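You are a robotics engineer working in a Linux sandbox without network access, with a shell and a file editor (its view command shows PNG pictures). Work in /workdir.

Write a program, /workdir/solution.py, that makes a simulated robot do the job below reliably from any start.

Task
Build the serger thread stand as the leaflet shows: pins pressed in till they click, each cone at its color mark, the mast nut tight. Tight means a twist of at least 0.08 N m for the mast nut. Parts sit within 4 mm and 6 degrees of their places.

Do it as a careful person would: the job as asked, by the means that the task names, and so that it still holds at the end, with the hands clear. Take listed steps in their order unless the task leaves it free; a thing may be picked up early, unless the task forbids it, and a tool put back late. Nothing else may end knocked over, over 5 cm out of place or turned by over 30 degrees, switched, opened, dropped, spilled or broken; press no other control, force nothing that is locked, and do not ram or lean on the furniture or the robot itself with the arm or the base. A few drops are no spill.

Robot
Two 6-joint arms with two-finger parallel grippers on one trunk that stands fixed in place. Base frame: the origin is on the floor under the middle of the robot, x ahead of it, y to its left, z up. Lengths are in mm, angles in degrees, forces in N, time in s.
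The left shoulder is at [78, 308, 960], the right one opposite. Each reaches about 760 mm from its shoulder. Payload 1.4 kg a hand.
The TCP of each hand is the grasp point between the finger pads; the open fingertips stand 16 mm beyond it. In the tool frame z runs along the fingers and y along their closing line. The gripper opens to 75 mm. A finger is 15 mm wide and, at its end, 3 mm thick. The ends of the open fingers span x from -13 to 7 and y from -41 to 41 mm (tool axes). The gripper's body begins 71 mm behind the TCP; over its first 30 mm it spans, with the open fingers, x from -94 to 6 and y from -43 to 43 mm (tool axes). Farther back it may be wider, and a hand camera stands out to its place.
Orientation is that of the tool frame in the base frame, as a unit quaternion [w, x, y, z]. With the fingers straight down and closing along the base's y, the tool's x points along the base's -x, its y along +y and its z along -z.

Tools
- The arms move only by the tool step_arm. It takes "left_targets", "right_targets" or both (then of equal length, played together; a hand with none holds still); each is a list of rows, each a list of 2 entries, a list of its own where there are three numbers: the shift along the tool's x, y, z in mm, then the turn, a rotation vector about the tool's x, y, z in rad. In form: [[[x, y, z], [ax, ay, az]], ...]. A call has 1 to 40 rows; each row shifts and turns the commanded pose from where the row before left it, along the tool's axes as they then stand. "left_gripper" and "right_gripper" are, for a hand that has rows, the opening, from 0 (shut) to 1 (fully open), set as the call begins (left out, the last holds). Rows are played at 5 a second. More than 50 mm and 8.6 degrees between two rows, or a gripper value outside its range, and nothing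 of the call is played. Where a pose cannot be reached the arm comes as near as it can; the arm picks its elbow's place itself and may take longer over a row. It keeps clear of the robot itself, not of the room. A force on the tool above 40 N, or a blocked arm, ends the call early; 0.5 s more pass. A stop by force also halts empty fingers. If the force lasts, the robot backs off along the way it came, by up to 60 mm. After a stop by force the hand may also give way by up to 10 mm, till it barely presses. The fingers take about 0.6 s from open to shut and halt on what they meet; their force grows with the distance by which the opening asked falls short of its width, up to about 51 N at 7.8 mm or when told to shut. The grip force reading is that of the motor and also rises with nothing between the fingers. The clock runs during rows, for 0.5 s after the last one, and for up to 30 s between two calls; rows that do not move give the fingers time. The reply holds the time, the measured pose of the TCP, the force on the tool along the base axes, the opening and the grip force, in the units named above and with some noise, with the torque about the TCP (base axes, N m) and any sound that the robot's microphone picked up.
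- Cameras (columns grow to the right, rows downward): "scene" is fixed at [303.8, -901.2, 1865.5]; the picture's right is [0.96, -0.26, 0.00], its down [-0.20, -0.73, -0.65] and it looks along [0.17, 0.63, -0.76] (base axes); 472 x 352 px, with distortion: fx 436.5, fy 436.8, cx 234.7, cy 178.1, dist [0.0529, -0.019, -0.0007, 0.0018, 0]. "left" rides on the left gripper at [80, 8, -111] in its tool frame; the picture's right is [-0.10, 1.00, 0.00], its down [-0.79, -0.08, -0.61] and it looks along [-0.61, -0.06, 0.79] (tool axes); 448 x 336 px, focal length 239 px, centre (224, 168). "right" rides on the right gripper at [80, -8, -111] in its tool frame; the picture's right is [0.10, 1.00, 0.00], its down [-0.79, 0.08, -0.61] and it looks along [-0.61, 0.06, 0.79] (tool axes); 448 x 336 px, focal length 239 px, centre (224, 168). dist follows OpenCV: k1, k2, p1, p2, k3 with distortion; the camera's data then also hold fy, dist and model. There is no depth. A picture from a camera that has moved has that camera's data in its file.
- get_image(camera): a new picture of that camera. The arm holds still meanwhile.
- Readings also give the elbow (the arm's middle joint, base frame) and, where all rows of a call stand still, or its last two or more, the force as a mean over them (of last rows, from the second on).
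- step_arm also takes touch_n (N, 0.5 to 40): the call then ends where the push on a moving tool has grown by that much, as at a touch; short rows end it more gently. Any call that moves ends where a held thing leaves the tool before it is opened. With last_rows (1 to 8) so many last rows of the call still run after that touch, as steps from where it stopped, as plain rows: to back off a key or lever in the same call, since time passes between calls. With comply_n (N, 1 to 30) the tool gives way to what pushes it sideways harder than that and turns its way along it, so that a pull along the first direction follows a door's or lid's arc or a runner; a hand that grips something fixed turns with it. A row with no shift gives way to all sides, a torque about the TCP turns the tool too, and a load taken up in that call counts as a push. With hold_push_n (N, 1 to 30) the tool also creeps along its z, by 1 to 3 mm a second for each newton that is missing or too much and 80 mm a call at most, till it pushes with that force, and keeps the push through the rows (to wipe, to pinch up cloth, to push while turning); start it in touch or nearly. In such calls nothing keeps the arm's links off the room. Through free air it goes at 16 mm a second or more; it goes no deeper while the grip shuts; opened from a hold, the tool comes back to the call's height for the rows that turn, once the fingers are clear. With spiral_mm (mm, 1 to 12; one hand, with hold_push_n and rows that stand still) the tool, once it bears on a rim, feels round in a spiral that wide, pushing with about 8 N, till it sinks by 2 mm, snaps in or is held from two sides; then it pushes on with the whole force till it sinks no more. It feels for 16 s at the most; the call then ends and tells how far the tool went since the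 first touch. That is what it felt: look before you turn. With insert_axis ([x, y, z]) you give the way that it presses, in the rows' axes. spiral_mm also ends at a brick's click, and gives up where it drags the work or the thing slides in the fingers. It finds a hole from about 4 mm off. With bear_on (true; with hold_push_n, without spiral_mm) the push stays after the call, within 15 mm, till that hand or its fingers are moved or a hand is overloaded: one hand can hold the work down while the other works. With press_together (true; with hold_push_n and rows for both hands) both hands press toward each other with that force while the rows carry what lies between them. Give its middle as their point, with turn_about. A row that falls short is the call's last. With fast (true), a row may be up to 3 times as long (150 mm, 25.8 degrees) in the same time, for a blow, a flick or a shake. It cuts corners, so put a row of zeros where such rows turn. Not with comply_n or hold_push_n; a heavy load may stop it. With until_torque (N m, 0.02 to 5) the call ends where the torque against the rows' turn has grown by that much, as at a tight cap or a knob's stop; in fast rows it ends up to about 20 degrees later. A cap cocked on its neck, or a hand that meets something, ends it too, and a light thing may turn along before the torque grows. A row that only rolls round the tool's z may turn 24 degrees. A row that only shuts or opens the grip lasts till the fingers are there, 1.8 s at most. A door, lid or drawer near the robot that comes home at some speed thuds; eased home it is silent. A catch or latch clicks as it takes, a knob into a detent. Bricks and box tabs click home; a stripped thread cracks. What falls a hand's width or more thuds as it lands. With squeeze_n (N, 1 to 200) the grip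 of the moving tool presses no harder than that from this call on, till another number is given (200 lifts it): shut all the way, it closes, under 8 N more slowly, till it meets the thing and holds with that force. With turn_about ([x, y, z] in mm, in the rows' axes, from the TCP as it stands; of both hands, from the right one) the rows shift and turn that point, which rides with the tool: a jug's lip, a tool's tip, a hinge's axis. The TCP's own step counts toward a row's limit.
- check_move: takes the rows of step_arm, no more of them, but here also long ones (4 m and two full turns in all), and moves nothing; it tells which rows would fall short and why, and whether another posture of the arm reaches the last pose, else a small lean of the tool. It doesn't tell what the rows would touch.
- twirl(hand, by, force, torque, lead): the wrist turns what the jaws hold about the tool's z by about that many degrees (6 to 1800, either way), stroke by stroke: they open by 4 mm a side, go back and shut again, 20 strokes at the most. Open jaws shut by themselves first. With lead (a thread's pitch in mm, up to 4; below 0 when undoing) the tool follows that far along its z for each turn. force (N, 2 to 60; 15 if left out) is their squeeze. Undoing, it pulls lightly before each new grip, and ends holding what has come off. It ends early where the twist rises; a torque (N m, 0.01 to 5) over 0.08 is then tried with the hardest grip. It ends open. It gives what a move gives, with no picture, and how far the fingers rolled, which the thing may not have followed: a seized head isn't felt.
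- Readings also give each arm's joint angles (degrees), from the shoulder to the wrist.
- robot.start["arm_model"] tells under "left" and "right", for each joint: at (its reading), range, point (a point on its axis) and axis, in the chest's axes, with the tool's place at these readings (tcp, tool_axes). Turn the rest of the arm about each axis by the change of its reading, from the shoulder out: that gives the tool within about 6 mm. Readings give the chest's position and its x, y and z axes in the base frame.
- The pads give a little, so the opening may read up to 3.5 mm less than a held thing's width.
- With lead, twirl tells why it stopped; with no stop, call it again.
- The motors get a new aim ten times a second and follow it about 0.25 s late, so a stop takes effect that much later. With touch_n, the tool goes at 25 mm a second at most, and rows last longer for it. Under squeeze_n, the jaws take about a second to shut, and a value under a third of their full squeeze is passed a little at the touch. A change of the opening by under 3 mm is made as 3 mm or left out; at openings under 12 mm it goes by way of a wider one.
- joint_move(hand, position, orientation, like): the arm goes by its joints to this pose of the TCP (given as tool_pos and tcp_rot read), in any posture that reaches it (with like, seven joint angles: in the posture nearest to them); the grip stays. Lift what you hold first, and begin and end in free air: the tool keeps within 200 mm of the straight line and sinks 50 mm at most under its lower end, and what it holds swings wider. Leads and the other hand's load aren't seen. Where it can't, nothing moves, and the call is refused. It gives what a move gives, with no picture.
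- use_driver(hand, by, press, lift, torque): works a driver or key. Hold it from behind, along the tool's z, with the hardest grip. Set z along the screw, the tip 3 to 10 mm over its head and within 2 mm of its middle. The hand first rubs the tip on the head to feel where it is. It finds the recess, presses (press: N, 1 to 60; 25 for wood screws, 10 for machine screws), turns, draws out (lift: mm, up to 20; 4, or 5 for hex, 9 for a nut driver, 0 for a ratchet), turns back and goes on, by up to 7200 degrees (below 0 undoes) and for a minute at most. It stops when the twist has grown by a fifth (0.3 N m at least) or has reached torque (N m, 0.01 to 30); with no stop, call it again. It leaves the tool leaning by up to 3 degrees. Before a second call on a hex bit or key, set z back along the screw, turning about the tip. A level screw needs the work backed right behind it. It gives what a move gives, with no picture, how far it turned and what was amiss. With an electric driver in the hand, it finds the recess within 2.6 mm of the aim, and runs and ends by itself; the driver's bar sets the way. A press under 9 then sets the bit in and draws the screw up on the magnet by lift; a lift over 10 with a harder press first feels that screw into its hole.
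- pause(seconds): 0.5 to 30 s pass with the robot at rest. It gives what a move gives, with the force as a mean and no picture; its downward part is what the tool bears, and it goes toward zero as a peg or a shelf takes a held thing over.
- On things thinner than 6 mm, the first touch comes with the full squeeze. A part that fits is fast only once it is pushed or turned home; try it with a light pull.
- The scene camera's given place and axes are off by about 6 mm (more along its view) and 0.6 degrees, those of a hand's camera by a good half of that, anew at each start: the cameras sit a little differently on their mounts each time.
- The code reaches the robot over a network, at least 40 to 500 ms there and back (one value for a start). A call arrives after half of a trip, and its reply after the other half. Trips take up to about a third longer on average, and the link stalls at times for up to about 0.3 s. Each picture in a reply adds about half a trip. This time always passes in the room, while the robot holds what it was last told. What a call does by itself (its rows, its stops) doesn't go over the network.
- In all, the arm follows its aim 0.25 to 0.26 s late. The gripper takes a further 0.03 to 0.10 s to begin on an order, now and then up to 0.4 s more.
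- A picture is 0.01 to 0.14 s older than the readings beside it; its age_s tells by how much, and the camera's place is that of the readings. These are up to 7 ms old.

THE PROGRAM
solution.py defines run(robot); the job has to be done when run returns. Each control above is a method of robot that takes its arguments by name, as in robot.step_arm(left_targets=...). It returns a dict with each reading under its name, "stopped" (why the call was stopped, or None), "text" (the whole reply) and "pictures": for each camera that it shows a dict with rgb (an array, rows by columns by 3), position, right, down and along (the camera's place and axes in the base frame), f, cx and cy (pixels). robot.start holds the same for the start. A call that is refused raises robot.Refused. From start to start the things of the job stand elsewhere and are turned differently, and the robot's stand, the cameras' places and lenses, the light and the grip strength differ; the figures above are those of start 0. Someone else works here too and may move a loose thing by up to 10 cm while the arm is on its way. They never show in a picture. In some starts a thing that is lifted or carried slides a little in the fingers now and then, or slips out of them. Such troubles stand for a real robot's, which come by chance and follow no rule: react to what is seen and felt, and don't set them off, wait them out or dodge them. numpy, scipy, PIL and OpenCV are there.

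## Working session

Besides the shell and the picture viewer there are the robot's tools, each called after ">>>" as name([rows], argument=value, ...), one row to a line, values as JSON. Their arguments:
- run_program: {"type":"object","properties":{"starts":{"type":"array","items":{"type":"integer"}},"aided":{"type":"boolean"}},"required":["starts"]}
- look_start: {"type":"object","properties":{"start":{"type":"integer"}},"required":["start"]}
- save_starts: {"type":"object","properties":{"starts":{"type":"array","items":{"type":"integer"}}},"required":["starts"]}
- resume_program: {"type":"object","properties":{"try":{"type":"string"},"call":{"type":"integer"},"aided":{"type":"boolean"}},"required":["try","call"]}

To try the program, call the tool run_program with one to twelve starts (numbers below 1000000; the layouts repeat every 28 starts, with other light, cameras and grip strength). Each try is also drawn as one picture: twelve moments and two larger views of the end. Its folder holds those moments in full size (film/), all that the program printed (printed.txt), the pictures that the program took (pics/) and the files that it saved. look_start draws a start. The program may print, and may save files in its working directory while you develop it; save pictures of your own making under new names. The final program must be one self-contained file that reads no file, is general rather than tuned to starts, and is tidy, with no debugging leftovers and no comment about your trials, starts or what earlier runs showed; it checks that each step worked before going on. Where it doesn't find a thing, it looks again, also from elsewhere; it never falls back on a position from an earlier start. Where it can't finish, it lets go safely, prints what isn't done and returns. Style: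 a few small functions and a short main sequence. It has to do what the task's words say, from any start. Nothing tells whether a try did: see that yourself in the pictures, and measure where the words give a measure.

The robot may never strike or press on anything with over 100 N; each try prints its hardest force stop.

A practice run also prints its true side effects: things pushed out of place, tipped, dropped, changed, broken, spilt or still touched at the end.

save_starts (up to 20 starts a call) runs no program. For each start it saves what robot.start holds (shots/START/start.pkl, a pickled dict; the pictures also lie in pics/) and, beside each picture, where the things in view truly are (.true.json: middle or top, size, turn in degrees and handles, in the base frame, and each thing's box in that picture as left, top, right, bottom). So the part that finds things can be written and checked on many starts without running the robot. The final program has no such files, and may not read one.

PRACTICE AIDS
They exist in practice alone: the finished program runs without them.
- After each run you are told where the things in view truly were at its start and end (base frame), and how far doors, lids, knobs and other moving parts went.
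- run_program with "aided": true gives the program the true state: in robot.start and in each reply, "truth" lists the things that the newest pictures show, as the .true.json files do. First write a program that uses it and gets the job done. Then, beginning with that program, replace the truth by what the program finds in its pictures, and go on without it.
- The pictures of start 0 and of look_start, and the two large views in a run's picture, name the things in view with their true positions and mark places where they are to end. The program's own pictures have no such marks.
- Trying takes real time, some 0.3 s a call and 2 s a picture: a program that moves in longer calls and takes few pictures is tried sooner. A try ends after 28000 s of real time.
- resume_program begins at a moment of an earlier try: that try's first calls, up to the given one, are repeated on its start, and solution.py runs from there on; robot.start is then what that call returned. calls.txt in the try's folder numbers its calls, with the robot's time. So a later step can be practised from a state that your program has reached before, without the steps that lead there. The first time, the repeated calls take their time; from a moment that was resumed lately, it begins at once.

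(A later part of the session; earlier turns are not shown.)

```bash
cd /workdir && cat src/g_find.py; cat src/x_dbg.py src/x_log.py src/x_run.py src/x_settle.py build.sh; cat dry.py brief.py
```

```text
# ---------------------------------------------------------------- finding things

def fixture(world, kind, solids, parent=None):
    body = Body(world, kind, shift(), spread(0, 0), parent)
    Shape.__init__(body, solids)
    return body


def mat_pose(arms, shots):
    """The rectangle that covers the most pink and the least wood, in the robot's frame."""
    uv, votes, bins = grid(np.arange(4, 448, 6), np.arange(4, 336, 6)), [], np.arange(-1200, 1201, 10)
    for arm, shot in zip(arms, shots):
        camera = arm.local @ arm.camera.local
        rays = np.c_[(uv - CENTRE) / FOCAL, np.ones(len(uv))] @ camera[:3, :3].T
        pink, wood, _, dark = (sample(shot.colours, layer, uv) for layer in range(4))
        points = camera[:3, 3] + rays * (HEIGHT - camera[2, 3]) / rays[:, 2:]
        votes.append(np.c_[points, pink - wood - .15][(rays[:, 2] < -.2) & (dark == 0)])
    votes, options = np.vstack(votes), []
    for yaw in range(-30, 31, 3):
        x, y, _ = apply(turn('z', -yaw), votes[:, :3]).T
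        cells = np.histogram2d(x, y, (bins, bins), weights=votes[:, 3])[0]
        cover = cv2.GaussianBlur(cv2.boxFilter(cells, -1, (MAT[1] // 5, MAT[0] // 5), normalize=False), (0, 0), 1.5)
        i, j = np.unravel_index(cover.argmax(), cover.shape)
        options.append((cover.max(), turn('z', yaw) @ shift(bins[i], bins[j], HEIGHT)))
    return max(options, key=lambda o: o[0])[1]


def find_board(world, shots):
    """Finds the mat with the base and the racks on it, from higher up if need be."""
    for attempt in range(6):
        board = mat_pose(world.arms, shots)
        world.trunk.put(inv(board), adjoint(board) @ spread((20, 20, 6), (.3, 1, 3)) @ adjoint(board).T)
        for body in world.fixed:
            body.known = True
        for arm, shot in zip(world.arms, shots):
            arm.take_in(shot)
        if any(arm.located for arm in world.arms):
            return [shot for shot in shots if shot.pose is not None]
        for body in world.fixed:
            body.known = False
        for arm in world.arms:
            arm.travel(world.trunk.pose @ shift(280, arm.side * (180 + 40 * attempt), 1070) @ turn('y', -4 * attempt) @ DOWN)
        shots = [arm.snap() for arm in world.arms]
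    raise Trouble('cannot find the base')


def map_world(robot):
    """Sets up the map: the arms, their cameras by the fingers in view, the board and what has to be kept clear of."""
    world = World()
    world.trunk = Body(world, 'trunk', shift(), spread(0, 0))
    world.arms = [Arm(world, robot, world.trunk, name) for name in ('left', 'right')]
    world.fixed, world.parts = [fixture(world, kind, SHAPES[kind]) for kind in ('mat', 'racks', 'base', 'socket')], []
    shots = [Shot(robot.start['pictures'][arm.name]['rgb']) for arm in world.arms]
    for arm, shot in zip(world.arms, shots):
        tips = fixture(world, 'fingers', fingers(arm.opening), arm)
        for _ in range(2):
            world.update(shot, arm.camera, [tips], [])
        tips.known = False
    shots = find_board(world, shots)
    fixture(world, 'ground', [box((-205, 600), (-700, 700), (-60, TABLE), 500), box((-175, 175), (-420, 420), (-60, -.2), 500)])
    shoulders = [lathe((55, 861), (55, 1010), x=60, y=y, sides=8) for y in (-300, 300)]
    fixture(world, 'ground', [box((-100, 165), (-460, 460), (500, 861), 500), *shoulders], world.trunk)
    fixture(world, 'leaflet', [box((230, 600), (-400, 220), (TABLE, 300), 500)])
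    return world, shots


def view(arm, target, swing=0, tilt=0, distance=330, floor=150):
    """Looks at the target, with the hand swung round it and tilted by about so many degrees."""
    turns, tilts, far = arm.world.random.uniform((-80, -15, .7), (80, 55, 1.5), (2000, 3)).T
    x, y, _ = target - (arm.parent.pose @ arm.root)[:3, 3]
    cameras = turn('z', np.degrees(np.arctan2(y, x)) + turns) @ turn('y', -tilts) @ DOWN @ arm.camera.local
    cameras[:, :3, 3] = target - distance * far[:, None] * (cameras[:, :3, :3] @ (0, -.3, .95))
    tools = cameras @ inv(arm.camera.local)
    q, room = arm.rough(tools)
    costs = abs(turns - swing) / 50 + abs(tilts - tilt) / 50 + 3 * abs(far - 1) + (10 - room).clip(0) / 5
    for k in np.argsort(np.where((room > 4) & (tools[:, 2, 3] > floor), costs, np.inf))[:60]:
        if room[k] > 4 and clearance(arm.outline(q[k], arm.opening)[0], arm.obstacles()) > 29:
            with contextlib.suppress(Trouble):
                arm.travel(tools[k])
                shot = look(arm)
                return None if shot.pose is None else shot


CELL, STOREY = 5, 7  # the search's steps across the table and upward
CELLS = np.stack(np.meshgrid(np.arange(-195, 400, CELL), np.arange(-545, 560, CELL), indexing='ij'), -1)


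def top_at(x, y):
    """The height of the table, the mat or the base."""
    return np.select([(abs(x - ROW) < 50) & (abs(y) < 180), (abs(x) < MAT[0]) & (abs(y) < MAT[1])], [DECK, 0], TABLE)


@functools.lru_cache(None)
def postures(kind):
    """Each way in which a part can rest on a top: its poses by heading, with points inside it and around it."""
    shape, random = Shape(SHAPES[kind]), np.random.default_rng(0)
    hull = Solid(np.vstack([s.corners for s in shape.solids]) - shape.middle, 500)
    points = random.uniform(shape.low - 14, shape.high + 14, (5000, 3))
    depth, found = np.min([s.distance(points) for s in shape.solids], axis=0), []
    for ray in (0, 0, -1), (1, 0, 0), (0, 0, 1):
        *normal, drop = hull.planes[(hull.planes[:, :3] @ ray / -hull.planes[:, 3]).argmax()]
        axis = unit(np.cross(normal, (0, 0, -1)) + (1e-6, 0, 0))
        pose = twist(np.r_[0, 0, -drop, axis * np.arccos(-normal[2])]) @ shift(*-shape.middle)
        step = np.clip(450 / norm(apply(pose, shape.edges[:, :3])[:, :2], axis=1).max(), 0, 30)
        around = points[(depth > 7) & (depth < 14) & (apply(pose, points)[:, 2] > 2)]
        found.append((turn('z', np.arange(0, GRIPS[kind][0] if ray[2] else 360, step)) @ pose, points[depth < -2.5][:40], around[:40]))
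    return found


def colour_space(part, shots, storeys):
    """For places above the top: the share of the pictures that show the part's colour there."""
    world, heights = part.world, np.arange(storeys)[:, None, None] * STOREY + top_at(*CELLS.T).T
    points = np.c_[np.tile(CELLS.reshape(-1, 2), (storeys, 1)), heights.ravel()]
    seen = [apply(inv(shot.pose), points) for shot in shots]
    inside = np.array([(abs(pixels(p) - CENTRE) < CENTRE).all(1) & (p[:, 2] > 0) for p in seen])
    hits = inside * np.array([sample(shot.colours, part.layer, pixels(p)) for shot, p in zip(shots, seen)])
    some = np.flatnonzero(hits.any(0))
    things = [b for b in world.present() if b.kind != 'hand']
    for k, shot in enumerate(shots):
        eye, ahead = shot.pose[:3, 3], some[inside[k, some]]
        inside[k, ahead] = ~covered(eye, points[ahead], things + shot.hands)
        ahead = np.flatnonzero(hits[k] * inside[k])
        inside[k, ahead] = ~covered(eye, 3 * points[ahead] - 2 * eye, [b for b in things if b.colour == part.colour])
    return ((hits * inside).sum(0) / (inside.sum(0) + .3)).reshape(heights.shape).astype(np.float32)


def guesses(part, shots, near):
    """For each posture, the poses at which the part would fill a patch of its colour best, either way round."""
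    kinds = postures(part.kind)
    space = np.pad(colour_space(part, shots, int(max(part.high[2], 2 * part.high[0]) + 18) // STOREY), ((0, 2), (40, 40), (40, 40)))
    for poses, inside, around in kinds:
        scores = np.zeros((len(poses), *CELLS.shape[:2]), np.float32)
        for score, pose in zip(scores, poses):
            for points, weight in (inside, 1), (around, -.6):
                for i, j, k in (apply(pose, points) / (CELL, CELL, STOREY) + (40.5, 40.5, .5)).astype(int):
                    score += space[k, i:i + score.shape[0], j:j + score.shape[1]] * np.float32(weight / len(points))
        best = scores.max(0) * ((CELLS[..., 0] < 235) | (CELLS[..., 1] > 190))
        best *= 1 if near is None else norm(CELLS - near[:2], axis=2) < 150
        for _ in range(3):
            i, j = np.unravel_index(best.argmax(), best.shape)
            for way in (0, 180)[:1 + (abs(poses[0, 2, 2]) < .9)] if best[i, j] > .25 else ():
                yield shift(*CELLS[i, j], top_at(*CELLS[i, j])) @ turn('z', way) @ poses[scores[:, i, j].argmax()]
            best[norm(CELLS - CELLS[i, j], axis=2) < 35] = 0


def sight(part, shot):
    """What a picture would show of a part. Edges within its silhouette count less."""
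    T, others = inv(shot.pose) @ part.pose, [b for b in part.world.present() if b.kind != 'hand'] + shot.hands
    points, normals, weights, layers = part.world.visible(shot.pose, part, others)
    beside = 2 * (apply(T, points) + np.c_[normals, 0 * weights] * 2)
    inner = covered(shot.pose[:3, 3], apply(shot.pose, beside), [part])
    return shot, T, points, normals, weights * np.where(inner, .3, 1), layers


def things(part):
    return [b for b in part.world.present() if b is not part and b.kind not in ('mat', 'ground', 'leaflet', 'hand')]


def lies_level(part, pose):
    """Whether a part at this pose is free on a level top. On a step or against something it can be tilted."""
    balls = carried(shift(z=6) @ pose, part.balls())
    return np.ptp(top_at(*(balls[:, :2] * [[[1.02]], [[.98]]]).T)) == 0 and clearance(balls, things(part)) > 2


def refine(part, pose, shots, nested):
    """Fits a guessed pose to the pictures that show the most of it; returns its score and the pose.
    Unless it is nested in its seat, a part overlaps nothing."""
    turns = 900 / norm(part.high - part.low)
    doubt = spread((6, 6, .4), (.5, .5, turns)) if lies_level(part, pose) else spread((6, 6, 5), turns)
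    for size in 1, .7, .5, .3:
        part.local = pose
        sights = sorted([sight(part, shot) for shot in shots], key=lambda s: -s[4].sum())[:4]
        sights = [s for s in sights if s[4].sum() > 5]
        if not sights:
            return 0, pose
        A = adjoint(inv(pose) @ shift(*apply(pose, [part.middle])[0]))
        step, score = part.world.climb(A @ doubt @ A.T * size ** 2, sights, 200)
        pose, shots = pose @ twist(step), [s[0] for s in sights]
    score *= (1 - 8 / (8 + sum(s[4].sum() for s in sights))) * (1 if len(sights) > 1 else .55)
    overlap = 0 if nested else max(-4 - clearance(carried(pose, part.balls()), things(part)), 0)
    return score - .03 * (1 - pose[2, 2]) - .15 * overlap, pose


def candidates(part, shots, near=None, hints=()):
    """The scores and poses of what may be the part in these pictures, the best first."""
    part.known, before = False, part.local
    poses = (*hints, *guesses(part, shots, near)) if shots else ()
    options = [refine(part, pose, shots, k < len(hints)) for k, pose in enumerate(poses)]
    return sorted([(.3, before), *options], key=lambda o: -o[0])


def locate(part, *where):
    """Searches the pictures for a part; returns whether it is on the map now."""
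    score, pose = candidates(part, *where)[0]
    if part.kind == 'bar' and pose[2, 2] < 0:
        pose = pose @ shift(z=part.high[2]) @ turn('y', 180)
    part.put(pose, spread(1.5, 150 / norm(part.high - part.low)))
    part.known = score > (.72 if part.kind == 'nut' else .6)
    return part.known


def bore_shows(nut, shot):
    """Above 0 if a picture shows the nut's bore on the face where the map has it, below 0 if on the other one."""
    T = inv(shot.pose) @ nut.pose
    eye = inv(T)[:3, 3]
    z = nut.high[2] * (eye[2] > 0)
    disc, ring = grid(range(-3, 4), range(-3, 4), [z]), apply(turn('z', np.arange(0, 360, 30)), [(7.5, 0, z)])[:, 0]
    inner, outer = (sample(shot.rgb.mean(2)[None], 0, pixels(apply(T, points))) for points in (disc, ring))
    dark = np.clip(.7 - np.percentile(inner, 15) / (np.percentile(outer, 30) + 1), -.25, .5)
    return max(abs(unit(eye - (0, 0, z))[2]) - .35, 0) * (-dark if z else dark)


def read_marks(world, shots):
    """The colour of the mark at each hole."""
    points, votes = grid([2], np.add.outer(HOLES, (-8, 0, 8)).ravel(), [DECK + .5]), 0
    for shot in shots:
        seen = apply(inv(shot.pose), points)
        shown = (abs(pixels(seen) - CENTRE) < CENTRE).all(1) & ~covered(shot.pose[:3, 3], points, world.present())
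        votes += np.array([sample(shot.colours, list(COLOURS).index(c), pixels(seen)) * shown for c in THREADS])
    votes = votes.reshape(4, 4, 3).sum(2)
    return [THREADS[k] for k in max(itertools.permutations(range(4)), key=lambda order: votes[order, range(4)].sum())]


SPOTS = [(-70, 170, 0), (-110, 360, 0), (20, 310, -40), (220, 300, -10), (80, 330, 35),
         (-70, -150, 0), (20, -300, 40), (200, -400, -20), (130, -330, 0), (-60, -380, -30), (-110, -440, 20)]


def survey(world, vary=0):
    """Pictures of the whole table."""
    shots = []
    for x, y, swing in SPOTS + vary * world.random.normal(size=(len(SPOTS), 3)):
        arm = world.arms[int(y < 0)]
        arm.other.park()
        shots.append(view(arm, np.array([x, y, 0]), swing, vary))
    return [shot for shot in shots if shot]


def circle(part, distance, floor):
    """Pictures of a part's place from four sides."""
    world, target = part.world, apply(part.pose, [part.middle])[0]
    arm = world.arms[int(target[1] < world.trunk.pose[1, 3])]
    arm.other.park()
    shots = [view(arm, target, swing, tilt, distance, floor) for swing, tilt in ((-60, 30), (0, 0), (0, 35), (60, 30))]
    return [shot for shot in shots if shot]


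def places(part):
    """Where to look for a part: where it was last, then at the likeliest spots of ever new surveys."""
    yield part.pose
    for vary in 12, 24, 36:
        tried = []
        for _, pose in candidates(part, survey(part.world, vary)):
            if len(tried) < 3 and all(norm((pose - other)[:3, 3]) > 80 for other in tried):
                tried.append(pose)
                yield pose


def search(part, *hints):
    """Finds a part that is not on the map. The nut is then seen from close by, to tell which way up it is."""
    last = part.pose
    for place in places(part):
        part.local = place
        shots = circle(part, 300, 150)
        if locate(part, shots, place[:3, 3], (last, *hints)) and part.kind == 'nut':
            close = circle(part, 150, 35)
            locate(part, close + shots * (len(close) < 2), part.pose[:3, 3], [part.pose])
            if sum(bore_shows(part, shot) for shot in close) < 0:
                part.local = part.pose @ shift(z=part.high[2]) @ turn('x', 180)
        if part.known:
            part.steady = norm((part.pose - last)[:3, 3]) < 5
            return
    part.local = last
    raise Trouble('cannot find the ' + part.kind)


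# ---- development only
import pickle, time, sys, types, glob, os, traceback
from PIL import Image
np.set_printoptions(precision=2, suppress=True, linewidth=200)
NAMES = {'cone holder': 'holder', 'serger cone': 'cone', 'spool pin': 'pin', 'steel mast': 'mast', 'mast extension': 'extension',
         'thread guide bar': 'bar', 'mast nut': 'nut'}
COUNT = [0]
def deg(T):
    return untwist(T) * [1, 1, 1, 57.3, 57.3, 57.3]
def overlay(world, shot, tag=''):
    im = cv2.resize(shot.rgb, None, fx=2, fy=2, interpolation=cv2.INTER_CUBIC)
    for b in world.present():
        if b.kind in ('hand', 'ground', 'leaflet'): continue
        p = world.visible(shot.pose, b)[0]
        for u, v in (pixels(apply(inv(shot.pose) @ b.pose, p)) + .5) * 2 - .5:
            cv2.circle(im, (int(u * 16), int(v * 16)), 9, (255, 0, 0) if b.parent is None else (0, 255, 0), -1, cv2.LINE_AA, 4)
    im = np.ascontiguousarray(im[::-1, ::-1]); cv2.putText(im, '%d %s' % (COUNT[0], tag), (5, 25), 0, .8, (255, 255, 0), 2)
    Image.fromarray(im).save('o%03d.jpg' % COUNT[0], quality=88); COUNT[0] += 1

class Proxy:
    def __init__(self, robot, n=0): self._r, self.start, self.Refused, self.n, self.last, self.truth = robot, robot.start, robot.Refused, n, robot.start, []
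    def __getattr__(self, k):
        def f(**a):
            r = getattr(self._r, k)(**a); self.n += 1
            if 't' in r: self.last = r
            if 'truth' in r: self.truth = r['truth']
            odd = [l for l in r['text'].split('\n') if k != 'get_image' and ('short' in l or not l.startswith(('left', 'right', 'chest', 't:', 'stops so', 'stopped in', 'truth', 'every row'))) and l.strip()]
            if odd or r.get('stopped'): print('      #%d %s: %s | %s' % (self.n, k, r.get('stopped'), ' '.join(odd)[:300]))
            return r
        return f

class Pick(pickle.Pickler):
    def persistent_id(self, o):
        if isinstance(o, Proxy): return 'robot'
        if isinstance(o, type) and globals().get(o.__name__) is o: return 'class ' + o.__name__
def checkpoint(w, tag):
    n = w.arms[0].robot.n
    with open('ck%04d.pkl' % n, 'wb') as f: Pick(f).dump((w, COUNT[0]))
    print('CHECKPOINT', n, tag, 't', w.arms[0].robot.last['t'])
def restore(robot, folder, n):
    proxy = Proxy(robot, n)
    class U(pickle.Unpickler):
        def persistent_load(self, k): return proxy if k == 'robot' else globals()[k[6:]]
    w, COUNT[0] = U(open('/workdir/runs/%s/ck%04d.pkl' % (folder, n), 'rb')).load()
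    return w

def wrap(owner, name, after=None, before=None):
    get = (lambda: owner[name]) if isinstance(owner, dict) else (lambda: getattr(owner, name))
    f = get()
    def g(*a, **k):
        s = before(*a, **k) if before else None
        r = f(*a, **k)
        if after: after(r, s, *a, **k)
        return r
    if isinstance(owner, dict): owner[name] = g
    else: setattr(owner, name, g)

def terr(b):
    w = b.world; ts = [t for t in w.arms[0].robot.truth if NAMES.get(t['name']) == b.kind and 'centre' in t]
    if not ts or w.o is None: return -1
    return min(norm(t['centre'] - w.o - apply(b.pose, [b.middle])[0]) for t in ts)
def _look(shot, s, arm, *loose):
    w = arm.world; bs = list(dict.fromkeys(w.fixed + list(loose) + [a.load for a in w.arms if a.load]))
    print('  look', COUNT[0], '#%d' % arm.robot.n, arm.name, 'tool', deg(inv(s[0]) @ arm.pose), ' '.join('%s %.2f' % (b.kind, b.match) for b in w.fixed if b.seen > 4),
          *['| %s m%.2f s%.0f e%.1f %s' % (b.kind, b.match, b.seen, terr(b), deg(inv(s[1][b]) @ b.local)) for b in bs if b not in w.fixed and b in s[1]],
          *['| low %s%s m%.2f s%.0f e%.1f' % (b.kind, '*' * b.done, b.match, b.seen, terr(b)) for b in w.parts if b.known and b not in bs and b.seen > 10 and b.match < .45])
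    if shot.pose is None: print('  NO FIT'); shot.pose = arm.camera.pose; overlay(w, shot, arm.name); shot.pose = None
    else: overlay(w, shot, arm.name)
wrap(globals(), 'look', _look, lambda arm, *l: (arm.pose, {b: b.local for b in arm.world.parts}))
def _rel(m): return deg(inv(m.host.pose @ m.seat) @ m.part.pose)
wrap(Mating, 'hover', lambda r, s, m: print('    hover', np.array(m.offset), _rel(m), 'calls', m.arm.robot.n - s, 'trim', m.arm.trim), lambda m: m.arm.robot.n)
wrap(Mating, 'push', lambda r, s, m, h, f, *a: print('    push #%d to %.1f with %.0f:' % (m.arm.robot.n, h[-1], f), _rel(m), 'F', m.arm.force, 'open', m.arm.opening))
wrap(globals(), 'seize', lambda r, s, g, p: print('   seized', p.kind, 'width', g.arm.opening, 'of', g.width, 'miss', deg(inv(p.pose @ g.tool) @ g.arm.pose)))
def _gr(g, p): return '%s at %s dir %s w %.0f' % (g.arm.name, g.tool[:3, 3].round(), g.tool[:3, 2], g.width) if g else ''
wrap(globals(), 'fetch', None, lambda p, how: print(' fetch', p.kind, p.pose[:3, 3].round(), 'score %.2f' % how.score, _gr(how.first, p), '->', _gr(how.second, p), '' if how.meeting is None else how.meeting[:3, 3].round()))
wrap(globals(), 'put_down', None, lambda arm, rest: print(' put down at', rest[:3, 3]))
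wrap(globals(), 'plan_strokes', lambda r, s, nut, seat: print(' strokes', _gr(r[0], nut), r[1]))
wrap(globals(), 'look_at_top', lambda r, s, arm, nut: [print('    top: nut', nut.pose[:3, 3], 'bar', bar.pose[:3, 3], 'heading %.1f' % heading(bar.pose)) for bar in arm.world.parts if bar.kind == 'bar'])
wrap(globals(), 'stroke', lambda r, s, arm, poses, axis, limit: print('    stroke #%d torque' % arm.robot.n, arm.torque, 'twist %.2f' % r, 'miss', deg(inv(poses[-1]) @ arm.pose), 'open', arm.opening))
wrap(globals(), 'colour_shown', lambda r, s, p, shot: print('    colour', p.kind, '%.2f e%.1f' % (r, terr(p))))
FITS_ = []
wrap(World, 'update', lambda r, s, *a: FITS_.append('%d/%d' % r))
wrap(Arm, 'take_in', lambda r, s, *a: len(FITS_) > 1 and print('   tries', *FITS_), lambda *a: FITS_.clear())
SCORES = []
wrap(globals(), 'refine', lambda r, s, *a: SCORES.append(r[0]))
def _locate(r, s, part, shots, *a, **k):
    print(' locate', part.kind, part.colour, r, np.sort(SCORES)[::-1][:3], apply(part.pose, [part.middle])[0].round(), 'axis', part.pose[:3, 2], 'e%.1f' % terr(part)); SCORES.clear()
wrap(globals(), 'locate', _locate)
wrap(globals(), 'read_marks', lambda r, s, *a: print(' marks', r))
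wrap(globals(), 'bore_shows', lambda r, s, *a: print('    bore %.2f' % r))

RESUME, STOP = None, 99
_run, _persist, _map, _stock, STEP = run, persist, map_world, take_stock, [0]
def persist(step, w, *a):
    STEP[0] += 1
    if STEP[0] <= len(w.results): return w.results[STEP[0] - 1]
    checkpoint(w, 'step %d' % STEP[0])
    if STEP[0] > STOP: raise Trouble('stop')
    w.results.append(_persist(step, w, *a)); return w.results[-1]
def map_world(robot):
    if RESUME: return restore(robot, *RESUME), None
    World.o = None
    w, shots = _map(Proxy(robot)); w.results = []
    m = [t['centre'] for t in robot.start.get('truth', []) if t['name'] == 'steel mast']
    w.o = np.array([m[0][0] + 65, m[0][1] + 240, 751.]) if m else None
    return w, shots
def take_stock(w, shots):
    if not RESUME: w.colours = _stock(w, shots)
    return w.colours
def run(robot):
    try: _run(robot)
    except Exception: traceback.print_exc(file=sys.stdout)
    for _ in range(2500): print(end=' ')

_settle = Arm.settle
def settle(arm, T, within=1.):
    def show(tag): print('      settle', tag, 'mm', (inv(T) @ arm.pose)[:3, 3], 'miss', arm.angles(T, arm.way) - arm.q, 'cmd-q', solve(arm.root, arm.aim)[0] - arm.q if arm.aim is not None else None, 'way', arm.way.round(1))
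    def play(qs): Arm.play(arm, qs); show('.')
    show('0'); arm.play = play
    try: _settle(arm, T, within)
    finally: del arm.play
    arm.call('pause', seconds=1); show('p')
Arm.settle = settle
STOP = 3
#!/bin/bash
cd /workdir; cat src/[a-h]_*.py "$@" > solution.py; python -m py_compile solution.py
import lib, types
from lib import *
class Fake:
    class Refused(Exception): pass
    def __init__(s,start):
        s.start=start; s.r=dict(start); s.r.update(stopped=None,text='snap'); s.rows=0
    def put(s,n,T):
        x,y,z,w=Rotation.from_matrix(T[:3,:3]).as_quat(); s.r[n+'_tool_pos']=T[:3,3].tolist(); s.r[n+'_tcp_rot']=[w,x,y,z]
    def joint_move(s,**k): return s.r
    def pause(s,**k): return s.r
    def check_move(s,**k): return {'text':''}
    def step_arm(s,**k):
        for a in s.w.arms:
            if a.name+'_targets' in k:
                T=a.reading; s.rows+=len(k[a.name+'_targets'])
                for r in k[a.name+'_targets']: T=T@twist(np.r_[r[0],r[1]])
                s.put(a.name,T)
                if a.name+'_gripper' in k: s.r[a.name+'_opening']=k[a.name+'_gripper']*75 or a.span-1
        return s.r
def mk(s):
    r=Fake(tl.load(s)); o=tl.origin(s); w,_=map_world(r); r.w=w; w.trunk.local=shift(*-o)
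    for a in w.arms: a.error*=0; a.nudge(0)
    w.parts+=[Body(w,'pin',shift(*xy,2),spread(0,0)) for xy in RACK]+[Body(w,k,shift(*xy),spread(0,0)) for k,xy in BLOCKS.items()]
    cols=iter(np.random.default_rng(s).permutation(THREADS))
    for t in sorted(tl.truth(s),key=lambda t:t['name']=='mast nut'):
        k=NAMES.get(t['name'])
        if k in (None,'pin','extension','mast'): continue
        h=Shape(SHAPES[k]).high[2]; c=t['centre']-o
        T=shift(*c)@turn('z',t['yaw']+90 if k=='bar' else 0)
        if k=='cone' and t['tilt']>5: T=T@turn('z',t['yaw']%180-90)
        if t['tilt']>5: T=T@(turn('y',t['tilt']) if c[0]>170 else turn('x',t['tilt']))
        w.parts.append(Body(w,k,T@shift(z=-h/2),spread(0,0)))
        if k=='cone': w.parts[-1].colour=str(next(cols))
    return w
lib.LAG=LAG*0; lib.GIVE=GIVE
lib.look=lambda arm,*l: types.SimpleNamespace(pose=arm.camera.pose)
lib.watch=lambda *a:None
def engage(m):
    m.arm.travel(m.tool(m.fit.rim+25)); m.arm.line(m.tool(m.fit.rim+4))
    if m.part.kind in('bar','nut'):
        OUT.append('v%d'%(view(m.arm.other,m.mouth(),0,45,250,m.mouth()[2]+20) is not None)); m.arm.other.park()
Mating.engage=engage; Mating.lower=lambda m:m.arm.line(m.tool(0))
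def search(p,*h):
    OUT.append('c%d%d'%(len(circle(p,300,150)),len(circle(p,150,35)))); p.known=True
lib.search=search
def tighten(nut,bar):
    seat=shift(*nut.pose[:3,3]); (arm,g,_),a=plan_strokes(nut,seat); arm.other.park(); arm.travel(seat@shift(z=12)@g@shift(z=-45)); OUT.append('t%d/%.1f'%(a,g[2,2]))
lib.tighten=tighten
wrap_f=lib.fetch
def fetch(p,how):
    OUT.append('%s%.0f%s'%(p.kind[0],how.score*100,'>' if how.second else '')); return wrap_f(p,how)
lib.fetch=fetch
_pd=lib.put_down
def put_down(a,r): OUT.append('R'); return _pd(a,r)
lib.put_down=put_down
_sz=lib.seize
def seize(g,p):
    _sz(g,p); ok=next(([h] for h in (None,0,180,45,-45,135,-135,90,-90) for r in rests(p,h) if suits(g.arm,r,30)[0]>0),'NOREST')
    if ok!=[None]: OUT.append(str(ok))
lib.seize=seize
_fr=Arm.free; NF=[0]
def free(a,*r): NF[0]+=1; NF[1:]=[r[-1]]; return _fr(a,*r)
Arm.free=free
_tv=Arm.travel
def travel(a,T):
    NF[0]=0
    try: return _tv(a,T)
    finally:
        if NF[1]<26: OUT.append('!%d/%d'%(NF[0],NF[1]))
Arm.travel=travel
if __name__=='__main__':
  for s in map(int,sys.argv[1:]):
    OUT=[]; w=mk(s); t0=time.time(); lib.print=lambda *a:OUT.append('[%s]'%' '.join(map(str,a)))
    try: build(w,THREADS); withdraw(w)
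    except Trouble as t: OUT.append('FAIL %s'%t)
    print(s,len(w.parts),'%.0fs'%(time.time()-t0),' '.join(OUT),flush=True)
import sys,re,glob
kinds=sys.argv[2].split(',') if len(sys.argv)>2 else None
for d in sorted(glob.glob('runs/%s*'%sys.argv[1])):
    out='== '+d; on=kinds is None; last='';prev=None;n=0
    for l in open(d+'/printed.txt'):
        t=None
        if l.startswith(' fetch'):
            m=re.search(r'fetch (\w+).*score (\S+) (.)',l); on=kinds is None or m[1] in kinds; t='\n %s %s %s%s w%s:'%(m[1],m[2],m[3],'>' if re.search(r'-> [lr]',l) else '',re.findall(r' w (\d+)',l)[-1])
        elif l.startswith('    push'):
            m=re.search(r'to (\S+) with (\d+): \[(.*?)\]',l)
            if int(m[2]): t=' %s@%.0f'%(m[2],float(m[3].split()[2]))
        elif 'snap' in l: t=' SNAP'
        elif l.startswith('    stroke'): t=' %.2f'%float(re.search(r'torque \[(.*?)\]',l)[1].split(',')[2])
        elif l.startswith('    top'): m=re.search(r'nut \[(.*?)\].*heading (\S+)',l); t=' (%.1f %s)'%(float(m[1].split()[2])-213.8,m[2])
        elif l.startswith('  look'): last=l.split()[1]
        elif l.startswith(('   seized',)): t=' o'+last
        elif l.startswith(('    hover','CHECK',' locate',' marks','    bore')) or not l.strip(): pass
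        else: t='\n   [o%s] '%last+l.strip()[:110]
        if t and on:
            if t==prev: n+=1
            else: out+=('x%d'%(n+1) if n else '')+t; n=0
            prev=t
    print(out+('x%d'%(n+1) if n else ''))
```

```bash
cd /workdir && ls -d runs/036*; grep -E "settle|seized" runs/036*/printed.txt | cut -d: -f2- | head -70; cat stats.py; grep -h "seized" runs/032*/printed.txt | cut -c1-110 | head -150 | awk '{print}' | sort -k2,2 | head -130
```

```text
runs/036_start136
      settle 0 mm [ 0.52 -0.14  0.6 ] miss [ 0.09 -0.25  0.23 -0.28 -0.14 -0.03] cmd-q [-0.07  0.16 -0.1  -0.6   0.07 -0.01] way [-1.   1.  -1.  -1.   1.  -0.3]
      settle p mm [-0.16 -0.27  1.38] miss [ 0.04 -0.36  0.17  0.15  0.01 -0.04] cmd-q [-0.13  0.05 -0.16 -0.18  0.22 -0.02] way [-0.7  1.  -0.7 -1.   0.3 -0.3]
      settle 0 mm [ 0.79 -1.11  0.52] miss [ 0.13 -0.15  0.03 -0.05  0.06  0.05] cmd-q [-0.01  0.26 -0.3  -0.37 -0.01  0.03] way [-0.7  1.  -1.  -1.  -0.8 -0.7]
      settle . mm [-1.63  0.72  0.25] miss [ 0.05 -0.03  0.1   0.23 -0.33 -0.09] cmd-q [ 0.2  -0.33 -0.2  -0.14 -0.06 -0.05] way [-0.1  0.4 -1.  -1.   1.   0. ]
      settle . mm [ 1.46 -0.44 -0.44] miss [-0.07  0.11 -0.2  -0.09  0.31 -0.04] cmd-q [ 0.08 -0.22  0.08  0.19 -0.06 -0.22] way [ 0.8 -0.3  0.5  0.6 -1.  -0.2]
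      settle . mm [0.69 0.21 0.03] miss [ 0.02  0.06 -0.26  0.28 -0.16  0.17] cmd-q [-0.08  0.21 -0.54  0.14  0.09 -0.06] way [ 0.1 -0.1  0.8 -1.   1.  -1. ]
      settle p mm [ 0.63 -0.05 -0.05] miss [-0.    0.08 -0.25  0.25  0.01  0.07] cmd-q [-0.11  0.22 -0.53  0.11  0.26 -0.15] way [ 0.3 -0.1  0.7 -0.9  0.2 -0.5]
      settle 0 mm [ 0.6 -0.1 -0.1] miss [ 0.13  0.13 -0.36  0.42 -0.27  0.06] cmd-q [-0.11  0.22 -0.53  0.11  0.26 -0.15] way [ 0.3 -0.1  0.7 -0.9  0.2 -0.5]
      settle p mm [ 0.6 -0.1 -0.1] miss [ 0.13  0.13 -0.36  0.42 -0.27  0.06] cmd-q [-0.11  0.22 -0.53  0.11  0.26 -0.15] way [ 0.3 -0.1  0.7 -0.9  0.2 -0.5]
   seized pin width 10.9 of 11.4 miss [-1.12 -0.05 -0.42 -0.2  -0.29  0.05]
      settle 0 mm [3.18 1.05 0.55] miss [-0.1  -0.14 -0.11 -0.42 -0.11 -0.08] cmd-q [-0.18  0.28  0.23 -0.71  0.15 -0.1 ] way [ 1.   1.   1.  -1.   0.8  1. ]
      settle . mm [-0.53 -2.37  0.54] miss [ 0.31 -0.1   0.03  0.18  0.01  0.33] cmd-q [-0.03 -0.37 -0.23 -0.53 -0.12 -0.02] way [-1.   0.8  0.3 -1.   0.2 -1. ]
      settle . mm [-2.89 -0.5  -2.81] miss [ 0.02  0.59 -0.03  0.15  0.14 -0.09] cmd-q [ 0.16 -0.29 -0.26  0.04  0.02  0.15] way [ 0.8 -1.   0.6 -0.9 -0.4  1. ]
      settle . mm [-0.24  0.62 -1.12] miss [-0.01  0.19  0.02 -0.18 -0.19  0.01] cmd-q [ 0.14  0.46 -0.24  0.25  0.06 -0.1 ] way [1.  1.  0.4 0.8 1.  0.5]
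      settle p mm [-0.3   0.71 -1.2 ] miss [-0.03  0.2   0.04 -0.2  -0.18 -0.01] cmd-q [ 0.13  0.47 -0.23  0.22  0.07 -0.11] way [1.  1.  0.3 0.9 1.  0.6]
      settle 0 mm [0.72 0.48 0.25] miss [ 0.02 -0.01 -0.11  0.04 -0.21  0.04] cmd-q [-0.01  0.4  -0.02 -0.28 -0.15  0.18] way [ 1.   1.   0.3 -1.   0.9  0.8]
      settle p mm [0.96 0.37 1.23] miss [ 0.04 -0.16 -0.16  0.24 -0.2  -0.05] cmd-q [ 0.01  0.25 -0.07 -0.08 -0.13  0.09] way [ 0.9  1.   0.5 -1.   0.8  1. ]
      settle 0 mm [ 0.81 -0.14  1.27] miss [ 0.11 -0.21 -0.06  0.16 -0.22  0.02] cmd-q [ 0.01  0.25 -0.07 -0.08 -0.13  0.09] way [ 0.9  1.   0.5 -1.   0.8  1. ]
      settle . mm [-1.32 -0.84 -0.25] miss [ 0.01 -0.15  0.45 -0.35  0.29 -0.09] cmd-q [ 0.04 -0.45  0.   -0.01 -0.11  0.01] way [ 1.   0.7 -1.   1.  -1.   1. ]
      settle . mm [-2.39  0.25 -1.3 ] miss [-0.09  0.38 -0.17  0.47  0.14 -0.07] cmd-q [-0.04 -0.54  0.32  0.04  0.36 -0.3 ] way [ 1.  -1.   1.  -1.  -0.3  0.8]
      settle . mm [ 0.38  1.18 -1.01] miss [-0.01  0.09  0.14 -0.45 -0.4   0.11] cmd-q [-0.26  0.1  -0.03  0.    0.17 -0.41] way [ 0.4  0.5 -0.6  1.   1.  -0.1]
      settle p mm [ 0.4   0.37 -0.91] miss [ 0.12  0.07  0.13 -0.43 -0.45  0.16] cmd-q [-0.08  0.09 -0.04  0.03  0.12 -0.36] way [-0.5  0.5 -0.5  0.9  1.  -0.4]
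   seized pin width 10.5 of 11.4 miss [-0.04  0.27 -0.91 -0.28  0.12 -0.06]
      settle 0 mm [-0.4  -1.33 -1.1 ] miss [ 0.09  0.35 -0.55  0.35  0.11  0.04] cmd-q [ 0.08  0.76 -0.88  0.67 -0.03  0.04] way [ 1.  1. -1.  1. -1.  1.]
      settle . mm [-0.82 -0.27  0.39] miss [ 0.05 -0.1   0.18  0.09 -0.16  0.04] cmd-q [ 0.13  0.65 -0.7   0.76  0.12  0.07] way [ 1.   1.  -1.   1.   0.3  1. ]
      settle p mm [-0.44 -0.34  0.53] miss [ 0.06 -0.11  0.1   0.18 -0.18  0.05] cmd-q [ 0.15  0.65 -0.79  0.85  0.1   0.09] way [ 0.9  1.  -0.6  0.6  0.4  0.9]
      settle 0 mm [-0.96  0.23  0.  ] miss [-0.05 -0.11  0.39 -0.26  0.09  0.11] cmd-q [ 0.18  0.28  0.04  0.06 -0.15  0.16] way [ 1.   1.  -1.   1.  -1.   0.8]
      settle p mm [-1.12  0.43 -0.09] miss [-0.04 -0.06  0.31 -0.18 -0.02  0.08] cmd-q [ 0.21  0.33 -0.04  0.14 -0.26  0.12] way [ 0.9  0.8 -0.6  0.6 -0.4  1. ]
      settle 0 mm [-1.2  -0.45 -0.19] miss [ 0.05 -0.01  0.19 -0.04 -0.06  0.02] cmd-q [ 0.21  0.33 -0.04  0.14 -0.26  0.12] way [ 0.9  0.8 -0.6  0.6 -0.4  1. ]
      settle p mm [-1.2  -0.45 -0.19] miss [ 0.05 -0.01  0.19 -0.04 -0.06  0.02] cmd-q [ 0.21  0.33 -0.04  0.14 -0.26  0.12] way [ 0.9  0.8 -0.6  0.6 -0.4  1. ]
   seized pin width 10.9 of 11.4 miss [-1.43 -0.48  0.14  0.05 -0.11  0.12]
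import re,glob,sys,numpy as np,collections
D=collections.defaultdict(list)
for f in glob.glob('runs/%s*/printed.txt'%sys.argv[1]):
    for l in open(f):
        for m in re.finditer(r'\| (\w+) m(\S+) s(\d+) e(\S+)',l): D[m[1]].append(tuple(map(float,m.groups()[1:])))
for k,v in D.items():
    v=np.array(v); g=v[(v[:,1]>15)&(v[:,2]>=0)&(v[:,2]<3)]; b=v[(v[:,1]>15)&(v[:,2]>=5)]
    print(k,len(v),'good',len(g),np.percentile(g[:,0],[0,1,5,25,50]).round(2),'bad',len(b),np.percentile(b[:,0],[10,50,90]).round(2) if len(b) else '', 'err',np.percentile(v[v[:,2]>=0,2],[50,90,99]).round(1))
   seized bar width 11.1 of 12.0 miss [-0.15 -0.08 -0.4   0.41 -0.09  0.47]
   seized bar width 11.3 of 12.0 miss [-1.09  0.2  -0.31 -0.1  -0.09  0.17]
   seized bar width 19.0 of 20.2 miss [-0.36  0.25  0.73  0.4  -0.2   0.12]
   seized bar width 19.0 of 20.2 miss [-0.77  0.9   0.13 -0.27 -0.07  0.09]
   seized bar width 19.0 of 20.2 miss [-0.78  0.09 -0.35  0.01  0.17 -0.13]
   seized bar width 19.0 of 20.2 miss [-0.89 -0.57  0.56  0.29  0.4   0.31]
   seized bar width 19.1 of 20.2 miss [-1.02 -0.47  0.48  0.2   0.1   0.05]
   seized bar width 19.1 of 20.2 miss [-1.1   0.13 -0.45  0.15 -0.25  0.35]
   seized bar width 19.1 of 20.2 miss [-2.88  0.87 -0.17 -0.1  -0.43 -0.1 ]
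   seized bar width 19.2 of 20.2 miss [ 0.59 -0.76  0.23  0.07 -0.19 -0.15]
   seized bar width 19.2 of 20.2 miss [ 1.47 -0.89  0.69  0.31  0.42 -0.12]
   seized bar width 19.2 of 20.2 miss [-0.04 -0.32 -0.42  0.14 -0.07  0.01]
   seized bar width 19.2 of 20.2 miss [-1.32 -0.15  0.21 -0.21 -0.08 -0.1 ]
   seized bar width 19.2 of 20.2 miss [-1.38  1.07 -1.51 -0.25 -0.11  0.22]
   seized bar width 19.4 of 20.2 miss [ 1.08 -0.28 -0.56  0.23  0.04  0.27]
   seized cone width 43.8 of 46 miss [-0.57 -0.79  0.72 -0.24 -0.14  0.1 ]
   seized cone width 44.1 of 46 miss [-0.87  0.73 -0.2  -0.01  0.12 -0.09]
   seized cone width 44.5 of 46 miss [-0.26  0.38 -1.85  0.46 -0.23 -0.14]
   seized cone width 44.6 of 46 miss [ 0.17  0.95 -0.65 -0.29 -0.32  0.08]
   seized cone width 44.7 of 46 miss [-1.06 -0.38 -1.48  0.13  0.05 -0.41]
   seized cone width 44.7 of 46 miss [-2.55 -0.39 -0.49  0.34 -0.27  0.38]
   seized cone width 44.8 of 46 miss [-0.46  0.87 -0.1   0.2   0.15 -0.1 ]
   seized cone width 44.9 of 46 miss [ 0.06  0.06  0.99 -0.01  0.39  0.22]
   seized cone width 44.9 of 46 miss [-0.12 -0.47  0.17  0.28  0.09 -0.08]
   seized cone width 44.9 of 46 miss [-0.37  3.41 -1.93 -0.49 -0.27 -0.46]
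   seized cone width 45.1 of 46 miss [ 0.92 -0.74  1.09  0.28  0.5   0.22]
   seized cone width 45.2 of 46 miss [ 0.59  0.47  0.2  -0.03 -0.22  0.19]
   seized cone width 45.2 of 46 miss [ 0.76 -0.32  0.12 -0.03  0.24  0.08]
   seized cone width 45.2 of 46 miss [-1.77  0.02 -0.5   0.13 -0.35 -0.05]
   seized cone width 45.3 of 46 miss [-1.24 -0.13 -0.67  0.02  0.36  0.18]
   seized cone width 45.4 of 46 miss [ 1.32  0.15 -0.71 -0.16  0.58  0.09]
   seized cone width 45.4 of 46 miss [-1.06 -0.15 -0.78 -0.09 -0.28  0.27]
   seized cone width 45.4 of 46 miss [-1.15 -0.42 -0.2   0.01 -0.03  0.32]
   seized cone width 45.7 of 46 miss [ 1.61 -1.28  0.57  0.08  0.53 -0.18]
   seized cone width 45.7 of 46 miss [-0.02 -0.18  0.44 -0.04 -0.48  0.54]
   seized cone width 45.7 of 46 miss [-0.24  1.15  0.15 -0.39 -0.38 -0.05]
   seized cone width 45.9 of 46 miss [ 0.48  0.92  0.27 -0.25 -0.03  0.01]
   seized cone width 45.9 of 46 miss [ 1.77 -0.81 -0.87  0.05  0.3   0.02]
   seized cone width 46.0 of 46 miss [ 0.75 -0.1   0.18 -0.21  0.11  0.17]
   seized cone width 46.1 of 46 miss [ 0.49 -0.67  0.35  0.4   0.02 -0.01]
   seized cone width 46.3 of 46 miss [-0.15 -0.09  0.43  0.13 -0.48  0.34]
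   seized cone width 46.4 of 46 miss [ 0.13  0.3   0.09 -0.21 -0.12 -0.05]
   seized cone width 46.6 of 46 miss [ 0.03  0.45 -2.64 -0.45 -0.13  0.06]
   seized cone width 46.6 of 46 miss [ 1.06  0.66  0.64 -0.09  0.01 -0.22]
   seized cone width 46.7 of 46 miss [ 0.43  0.06 -0.26  0.06 -0.18 -0.17]
   seized cone width 46.8 of 46 miss [-0.38 -0.04  0.22 -0.22  0.17 -0.15]
   seized cone width 46.9 of 46 miss [ 4.49 -1.13  2.35 -0.07  0.7   0.13]
   seized cone width 49.8 of 52 miss [-6.73 -1.48 -3.95  0.51 -0.78  0.41]
   seized cone width 51.8 of 52 miss [-0.31  0.46 -0.68  0.04 -0.2  -0.1 ]
   seized cone width 53.1 of 55 miss [-0.9   0.8  -0.7  -0.21 -0.08  0.41]
   seized cone width 8.6 of 11 miss [ 0.65 -3.77 -0.47  0.52  0.37 -0.58]
   seized extension width 18.7 of 19.4 miss [ 0.65 -0.3   0.59  0.43 -0.03  0.19]
   seized extension width 18.7 of 19.4 miss [ 0.9   0.02 -0.4   0.25  0.18  0.37]
   seized extension width 18.7 of 19.4 miss [-1.7   0.31  0.05  0.09  0.06  0.17]
   seized extension width 18.9 of 19.4 miss [-1.74  0.71  0.   -0.51 -0.19 -0.36]
   seized extension width 19.0 of 19.4 miss [-1.24 -1.12  0.55  0.47 -0.16 -0.08]
   seized extension width 19.0 of 19.4 miss [-1.37  0.2   0.41  0.38 -0.22  0.18]
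   seized extension width 19.1 of 19.4 miss [-1.85 -1.37 -0.51  0.77 -0.26  0.73]
   seized holder width 35.7 of 38.5 miss [-0.02  0.53 -0.26  0.11 -0.28 -0.07]
   seized holder width 36.5 of 38.5 miss [-2.04 -0.71 -0.46  0.37 -0.1  -0.05]
   seized holder width 36.8 of 38.5 miss [-0.38  1.    0.02 -0.47 -0.28  0.66]
   seized holder width 37.4 of 38.5 miss [ 0.9  -0.4  -0.14  0.01  0.    0.11]
   seized holder width 37.4 of 38.5 miss [-0.24 -1.75  0.03  0.19  0.13  0.26]
   seized holder width 37.4 of 38.5 miss [-0.28 -0.37  0.45  0.02 -0.02 -0.02]
   seized holder width 37.4 of 38.5 miss [-0.38 -1.04 -0.39  0.25  0.06  0.17]
   seized holder width 37.4 of 38.5 miss [-0.62 -1.25  0.49 -0.22  0.16 -0.21]
   seized holder width 37.4 of 38.5 miss [-1.06  1.5   0.01  0.11 -0.09 -0.15]
   seized holder width 37.4 of 38.5 miss [-2.37 -1.41 -0.75  0.24 -0.38  0.29]
   seized holder width 37.5 of 38.5 miss [-0.98  0.81  0.73  0.23 -0.27  0.11]
   seized holder width 37.7 of 38.5 miss [ 0.68 -1.04 -0.45 -0.17  0.3  -0.04]
   seized holder width 37.7 of 38.5 miss [-1.03  0.83  1.42 -0.14 -0.16 -0.18]
   seized holder width 37.7 of 38.5 miss [-1.39  0.26  0.08 -0.08  0.01  0.13]
   seized holder width 37.7 of 38.5 miss [-1.98 -0.32 -0.44  0.13 -0.24  0.33]
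   seized holder width 37.8 of 38.5 miss [-2.13 -2.08  0.27  0.41 -0.35  0.27]
   seized holder width 37.9 of 38.5 miss [-0.31  0.66 -0.26 -0.3  -0.31 -0.13]
   seized holder width 37.9 of 38.5 miss [-0.54  1.1   0.15 -0.13  0.08 -0.13]
   seized holder width 37.9 of 38.5 miss [-0.99 -0.12  0.87 -0.26  0.15 -0.11]
   seized holder width 37.9 of 38.5 miss [-1.72 -0.08 -0.89  0.05 -0.15  0.19]
   seized holder width 38.0 of 38.5 miss [-0.06  1.38  0.36 -0.31  0.32  0.3 ]
   seized holder width 38.1 of 38.5 miss [ 0.98 -0.2   0.87 -0.37 -0.09 -0.01]
   seized holder width 38.2 of 38.5 miss [-1.38  0.11  0.06 -0.29  0.01 -0.02]
   seized holder width 38.2 of 38.5 miss [-1.44 -0.59  0.19 -0.19  0.16  0.01]
   seized holder width 38.2 of 38.5 miss [-1.52 -1.13  0.15  0.3  -0.12 -0.26]
   seized holder width 38.3 of 38.5 miss [ 0.52 -0.2   0.8  -0.02 -0.08 -0.34]
   seized holder width 38.3 of 38.5 miss [-0.12  0.26 -0.38 -0.03  0.53  0.5 ]
   seized holder width 38.3 of 38.5 miss [-1.68 -0.48  0.58 -0.22 -0.06 -0.46]
   seized holder width 38.4 of 38.5 miss [ 0.83  0.02 -0.    0.11 -0.18 -0.02]
   seized holder width 38.4 of 38.5 miss [-0.66  0.28 -0.79 -0.39  0.33 -0.06]
   seized holder width 38.5 of 38.5 miss [-0.38 -0.15 -1.27 -0.11  0.12 -0.01]
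   seized holder width 38.5 of 38.5 miss [-1.75  0.73 -0.65 -0.52 -0.19  0.41]
   seized holder width 38.6 of 38.5 miss [ 0.19  0.62 -0.45 -0.13  0.21 -0.13]
   seized holder width 38.9 of 38.5 miss [ 0.27  1.33  0.6  -0.31  0.   -0.14]
   seized holder width 38.9 of 38.5 miss [ 1.66 -0.39 -0.57 -0.35 -0.22  0.35]
   seized holder width 39.1 of 38.5 miss [ 4.07 -1.22 -0.14  0.1   0.11  0.3 ]
   seized holder width 39.3 of 38.5 miss [-0.2  -0.82  1.47  0.17 -0.04  0.05]
   seized mast width 17.9 of 18.6 miss [ 0.51  0.46  0.43 -0.25  0.05 -0.25]
   seized mast width 17.9 of 18.6 miss [-1.09 -0.54  0.3  -0.44 -0.14  0.38]
   seized mast width 18.0 of 18.6 miss [ 0.37  0.46  0.57 -0.4  -0.16  0.11]
   seized mast width 18.0 of 18.6 miss [ 1.28  0.34 -0.18 -0.   -0.01 -0.16]
   seized mast width 18.0 of 18.6 miss [-1.56  0.42  0.02  0.19 -0.5   0.18]
   seized mast width 18.0 of 18.6 miss [-1.68  0.91 -0.46 -0.1  -0.61 -0.04]
   seized mast width 18.4 of 18.6 miss [0.84 0.03 0.81 0.12 0.46 0.04]
   seized nut width 25.1 of 27 miss [-1.27  0.26  0.98  0.15 -0.03 -0.11]
   seized nut width 25.2 of 27 miss [ 1.04  0.49  2.12  0.41  0.56 -0.09]
   seized nut width 25.2 of 27 miss [ 1.05  0.31 -1.33  0.03 -0.59  0.15]
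   seized nut width 25.6 of 27 miss [ 1.18 -0.13 -0.09 -0.05 -0.22  0.08]
   seized nut width 25.6 of 27 miss [-0.07 -0.44  0.7   0.36  0.24 -0.11]
   seized nut width 25.8 of 27 miss [-0.57 -1.2  -0.43  0.36 -0.04  0.17]
   seized nut width 25.8 of 27 miss [-0.88  0.99 -2.07  0.49 -0.51 -0.24]
   seized nut width 25.8 of 27 miss [-3.47  0.92 -1.1  -0.12  0.   -0.06]
   seized nut width 25.9 of 27 miss [ 2.06 -0.07  1.51  0.02  0.17 -0.05]
   seized nut width 26.2 of 27 miss [ 0.12  0.53  0.58 -0.04 -0.02  0.25]
   seized nut width 26.2 of 27 miss [-0.93 -0.7   0.86  0.33  0.09 -0.39]
   seized pin width 10.4 of 11.4 miss [ 0.23 -1.1  -0.2   0.21  0.23  0.3 ]
   seized pin width 10.4 of 11.4 miss [ 0.59  0.31  0.02 -0.19  0.25  0.14]
   seized pin width 10.4 of 11.4 miss [ 1.85 -0.38  0.39 -0.15 -0.54 -0.02]
   seized pin width 10.4 of 11.4 miss [-1.3  -0.63  0.01 -0.01 -0.05 -0.04]
   seized pin width 10.4 of 11.4 miss [-4.83 -1.52 -1.07 -0.1  -0.64  0.02]
   seized pin width 10.5 of 11.4 miss [-0.59  0.49  0.31 -0.03  0.18 -0.28]
   seized pin width 10.5 of 11.4 miss [0.6  0.19 0.79 0.01 0.32 0.26]
   seized pin width 10.5 of 11.4 miss [1.28 0.26 1.47 0.15 0.78 0.04]
   seized pin width 10.5 of 11.4 miss [3.13 0.01 0.04 0.11 0.53 0.4 ]
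   seized pin width 10.6 of 11.4 miss [-0.03  0.09  0.08 -0.06  0.46 -0.05]
   seized pin width 10.6 of 11.4 miss [-0.73  0.75 -0.4  -0.33 -0.16 -0.08]
   seized pin width 10.6 of 11.4 miss [-2.39 -0.24 -2.64  0.19 -0.77 -0.01]
   seized pin width 10.7 of 11.4 miss [ 0.48  0.01  0.16 -0.01  0.36 -0.1 ]
   seized pin width 10.7 of 11.4 miss [ 1.78 -1.17  3.34  0.06  0.07  0.28]
   seized pin width 10.7 of 11.4 miss [-0.69 -0.69 -0.77 -0.04  0.19  0.02]
   seized pin width 10.7 of 11.4 miss [-1.05  0.53 -0.29  0.3  -0.23 -0.19]
   seized pin width 10.8 of 11.4 miss [-3.14 -0.36 -0.77  0.09 -0.48  0.35]
```

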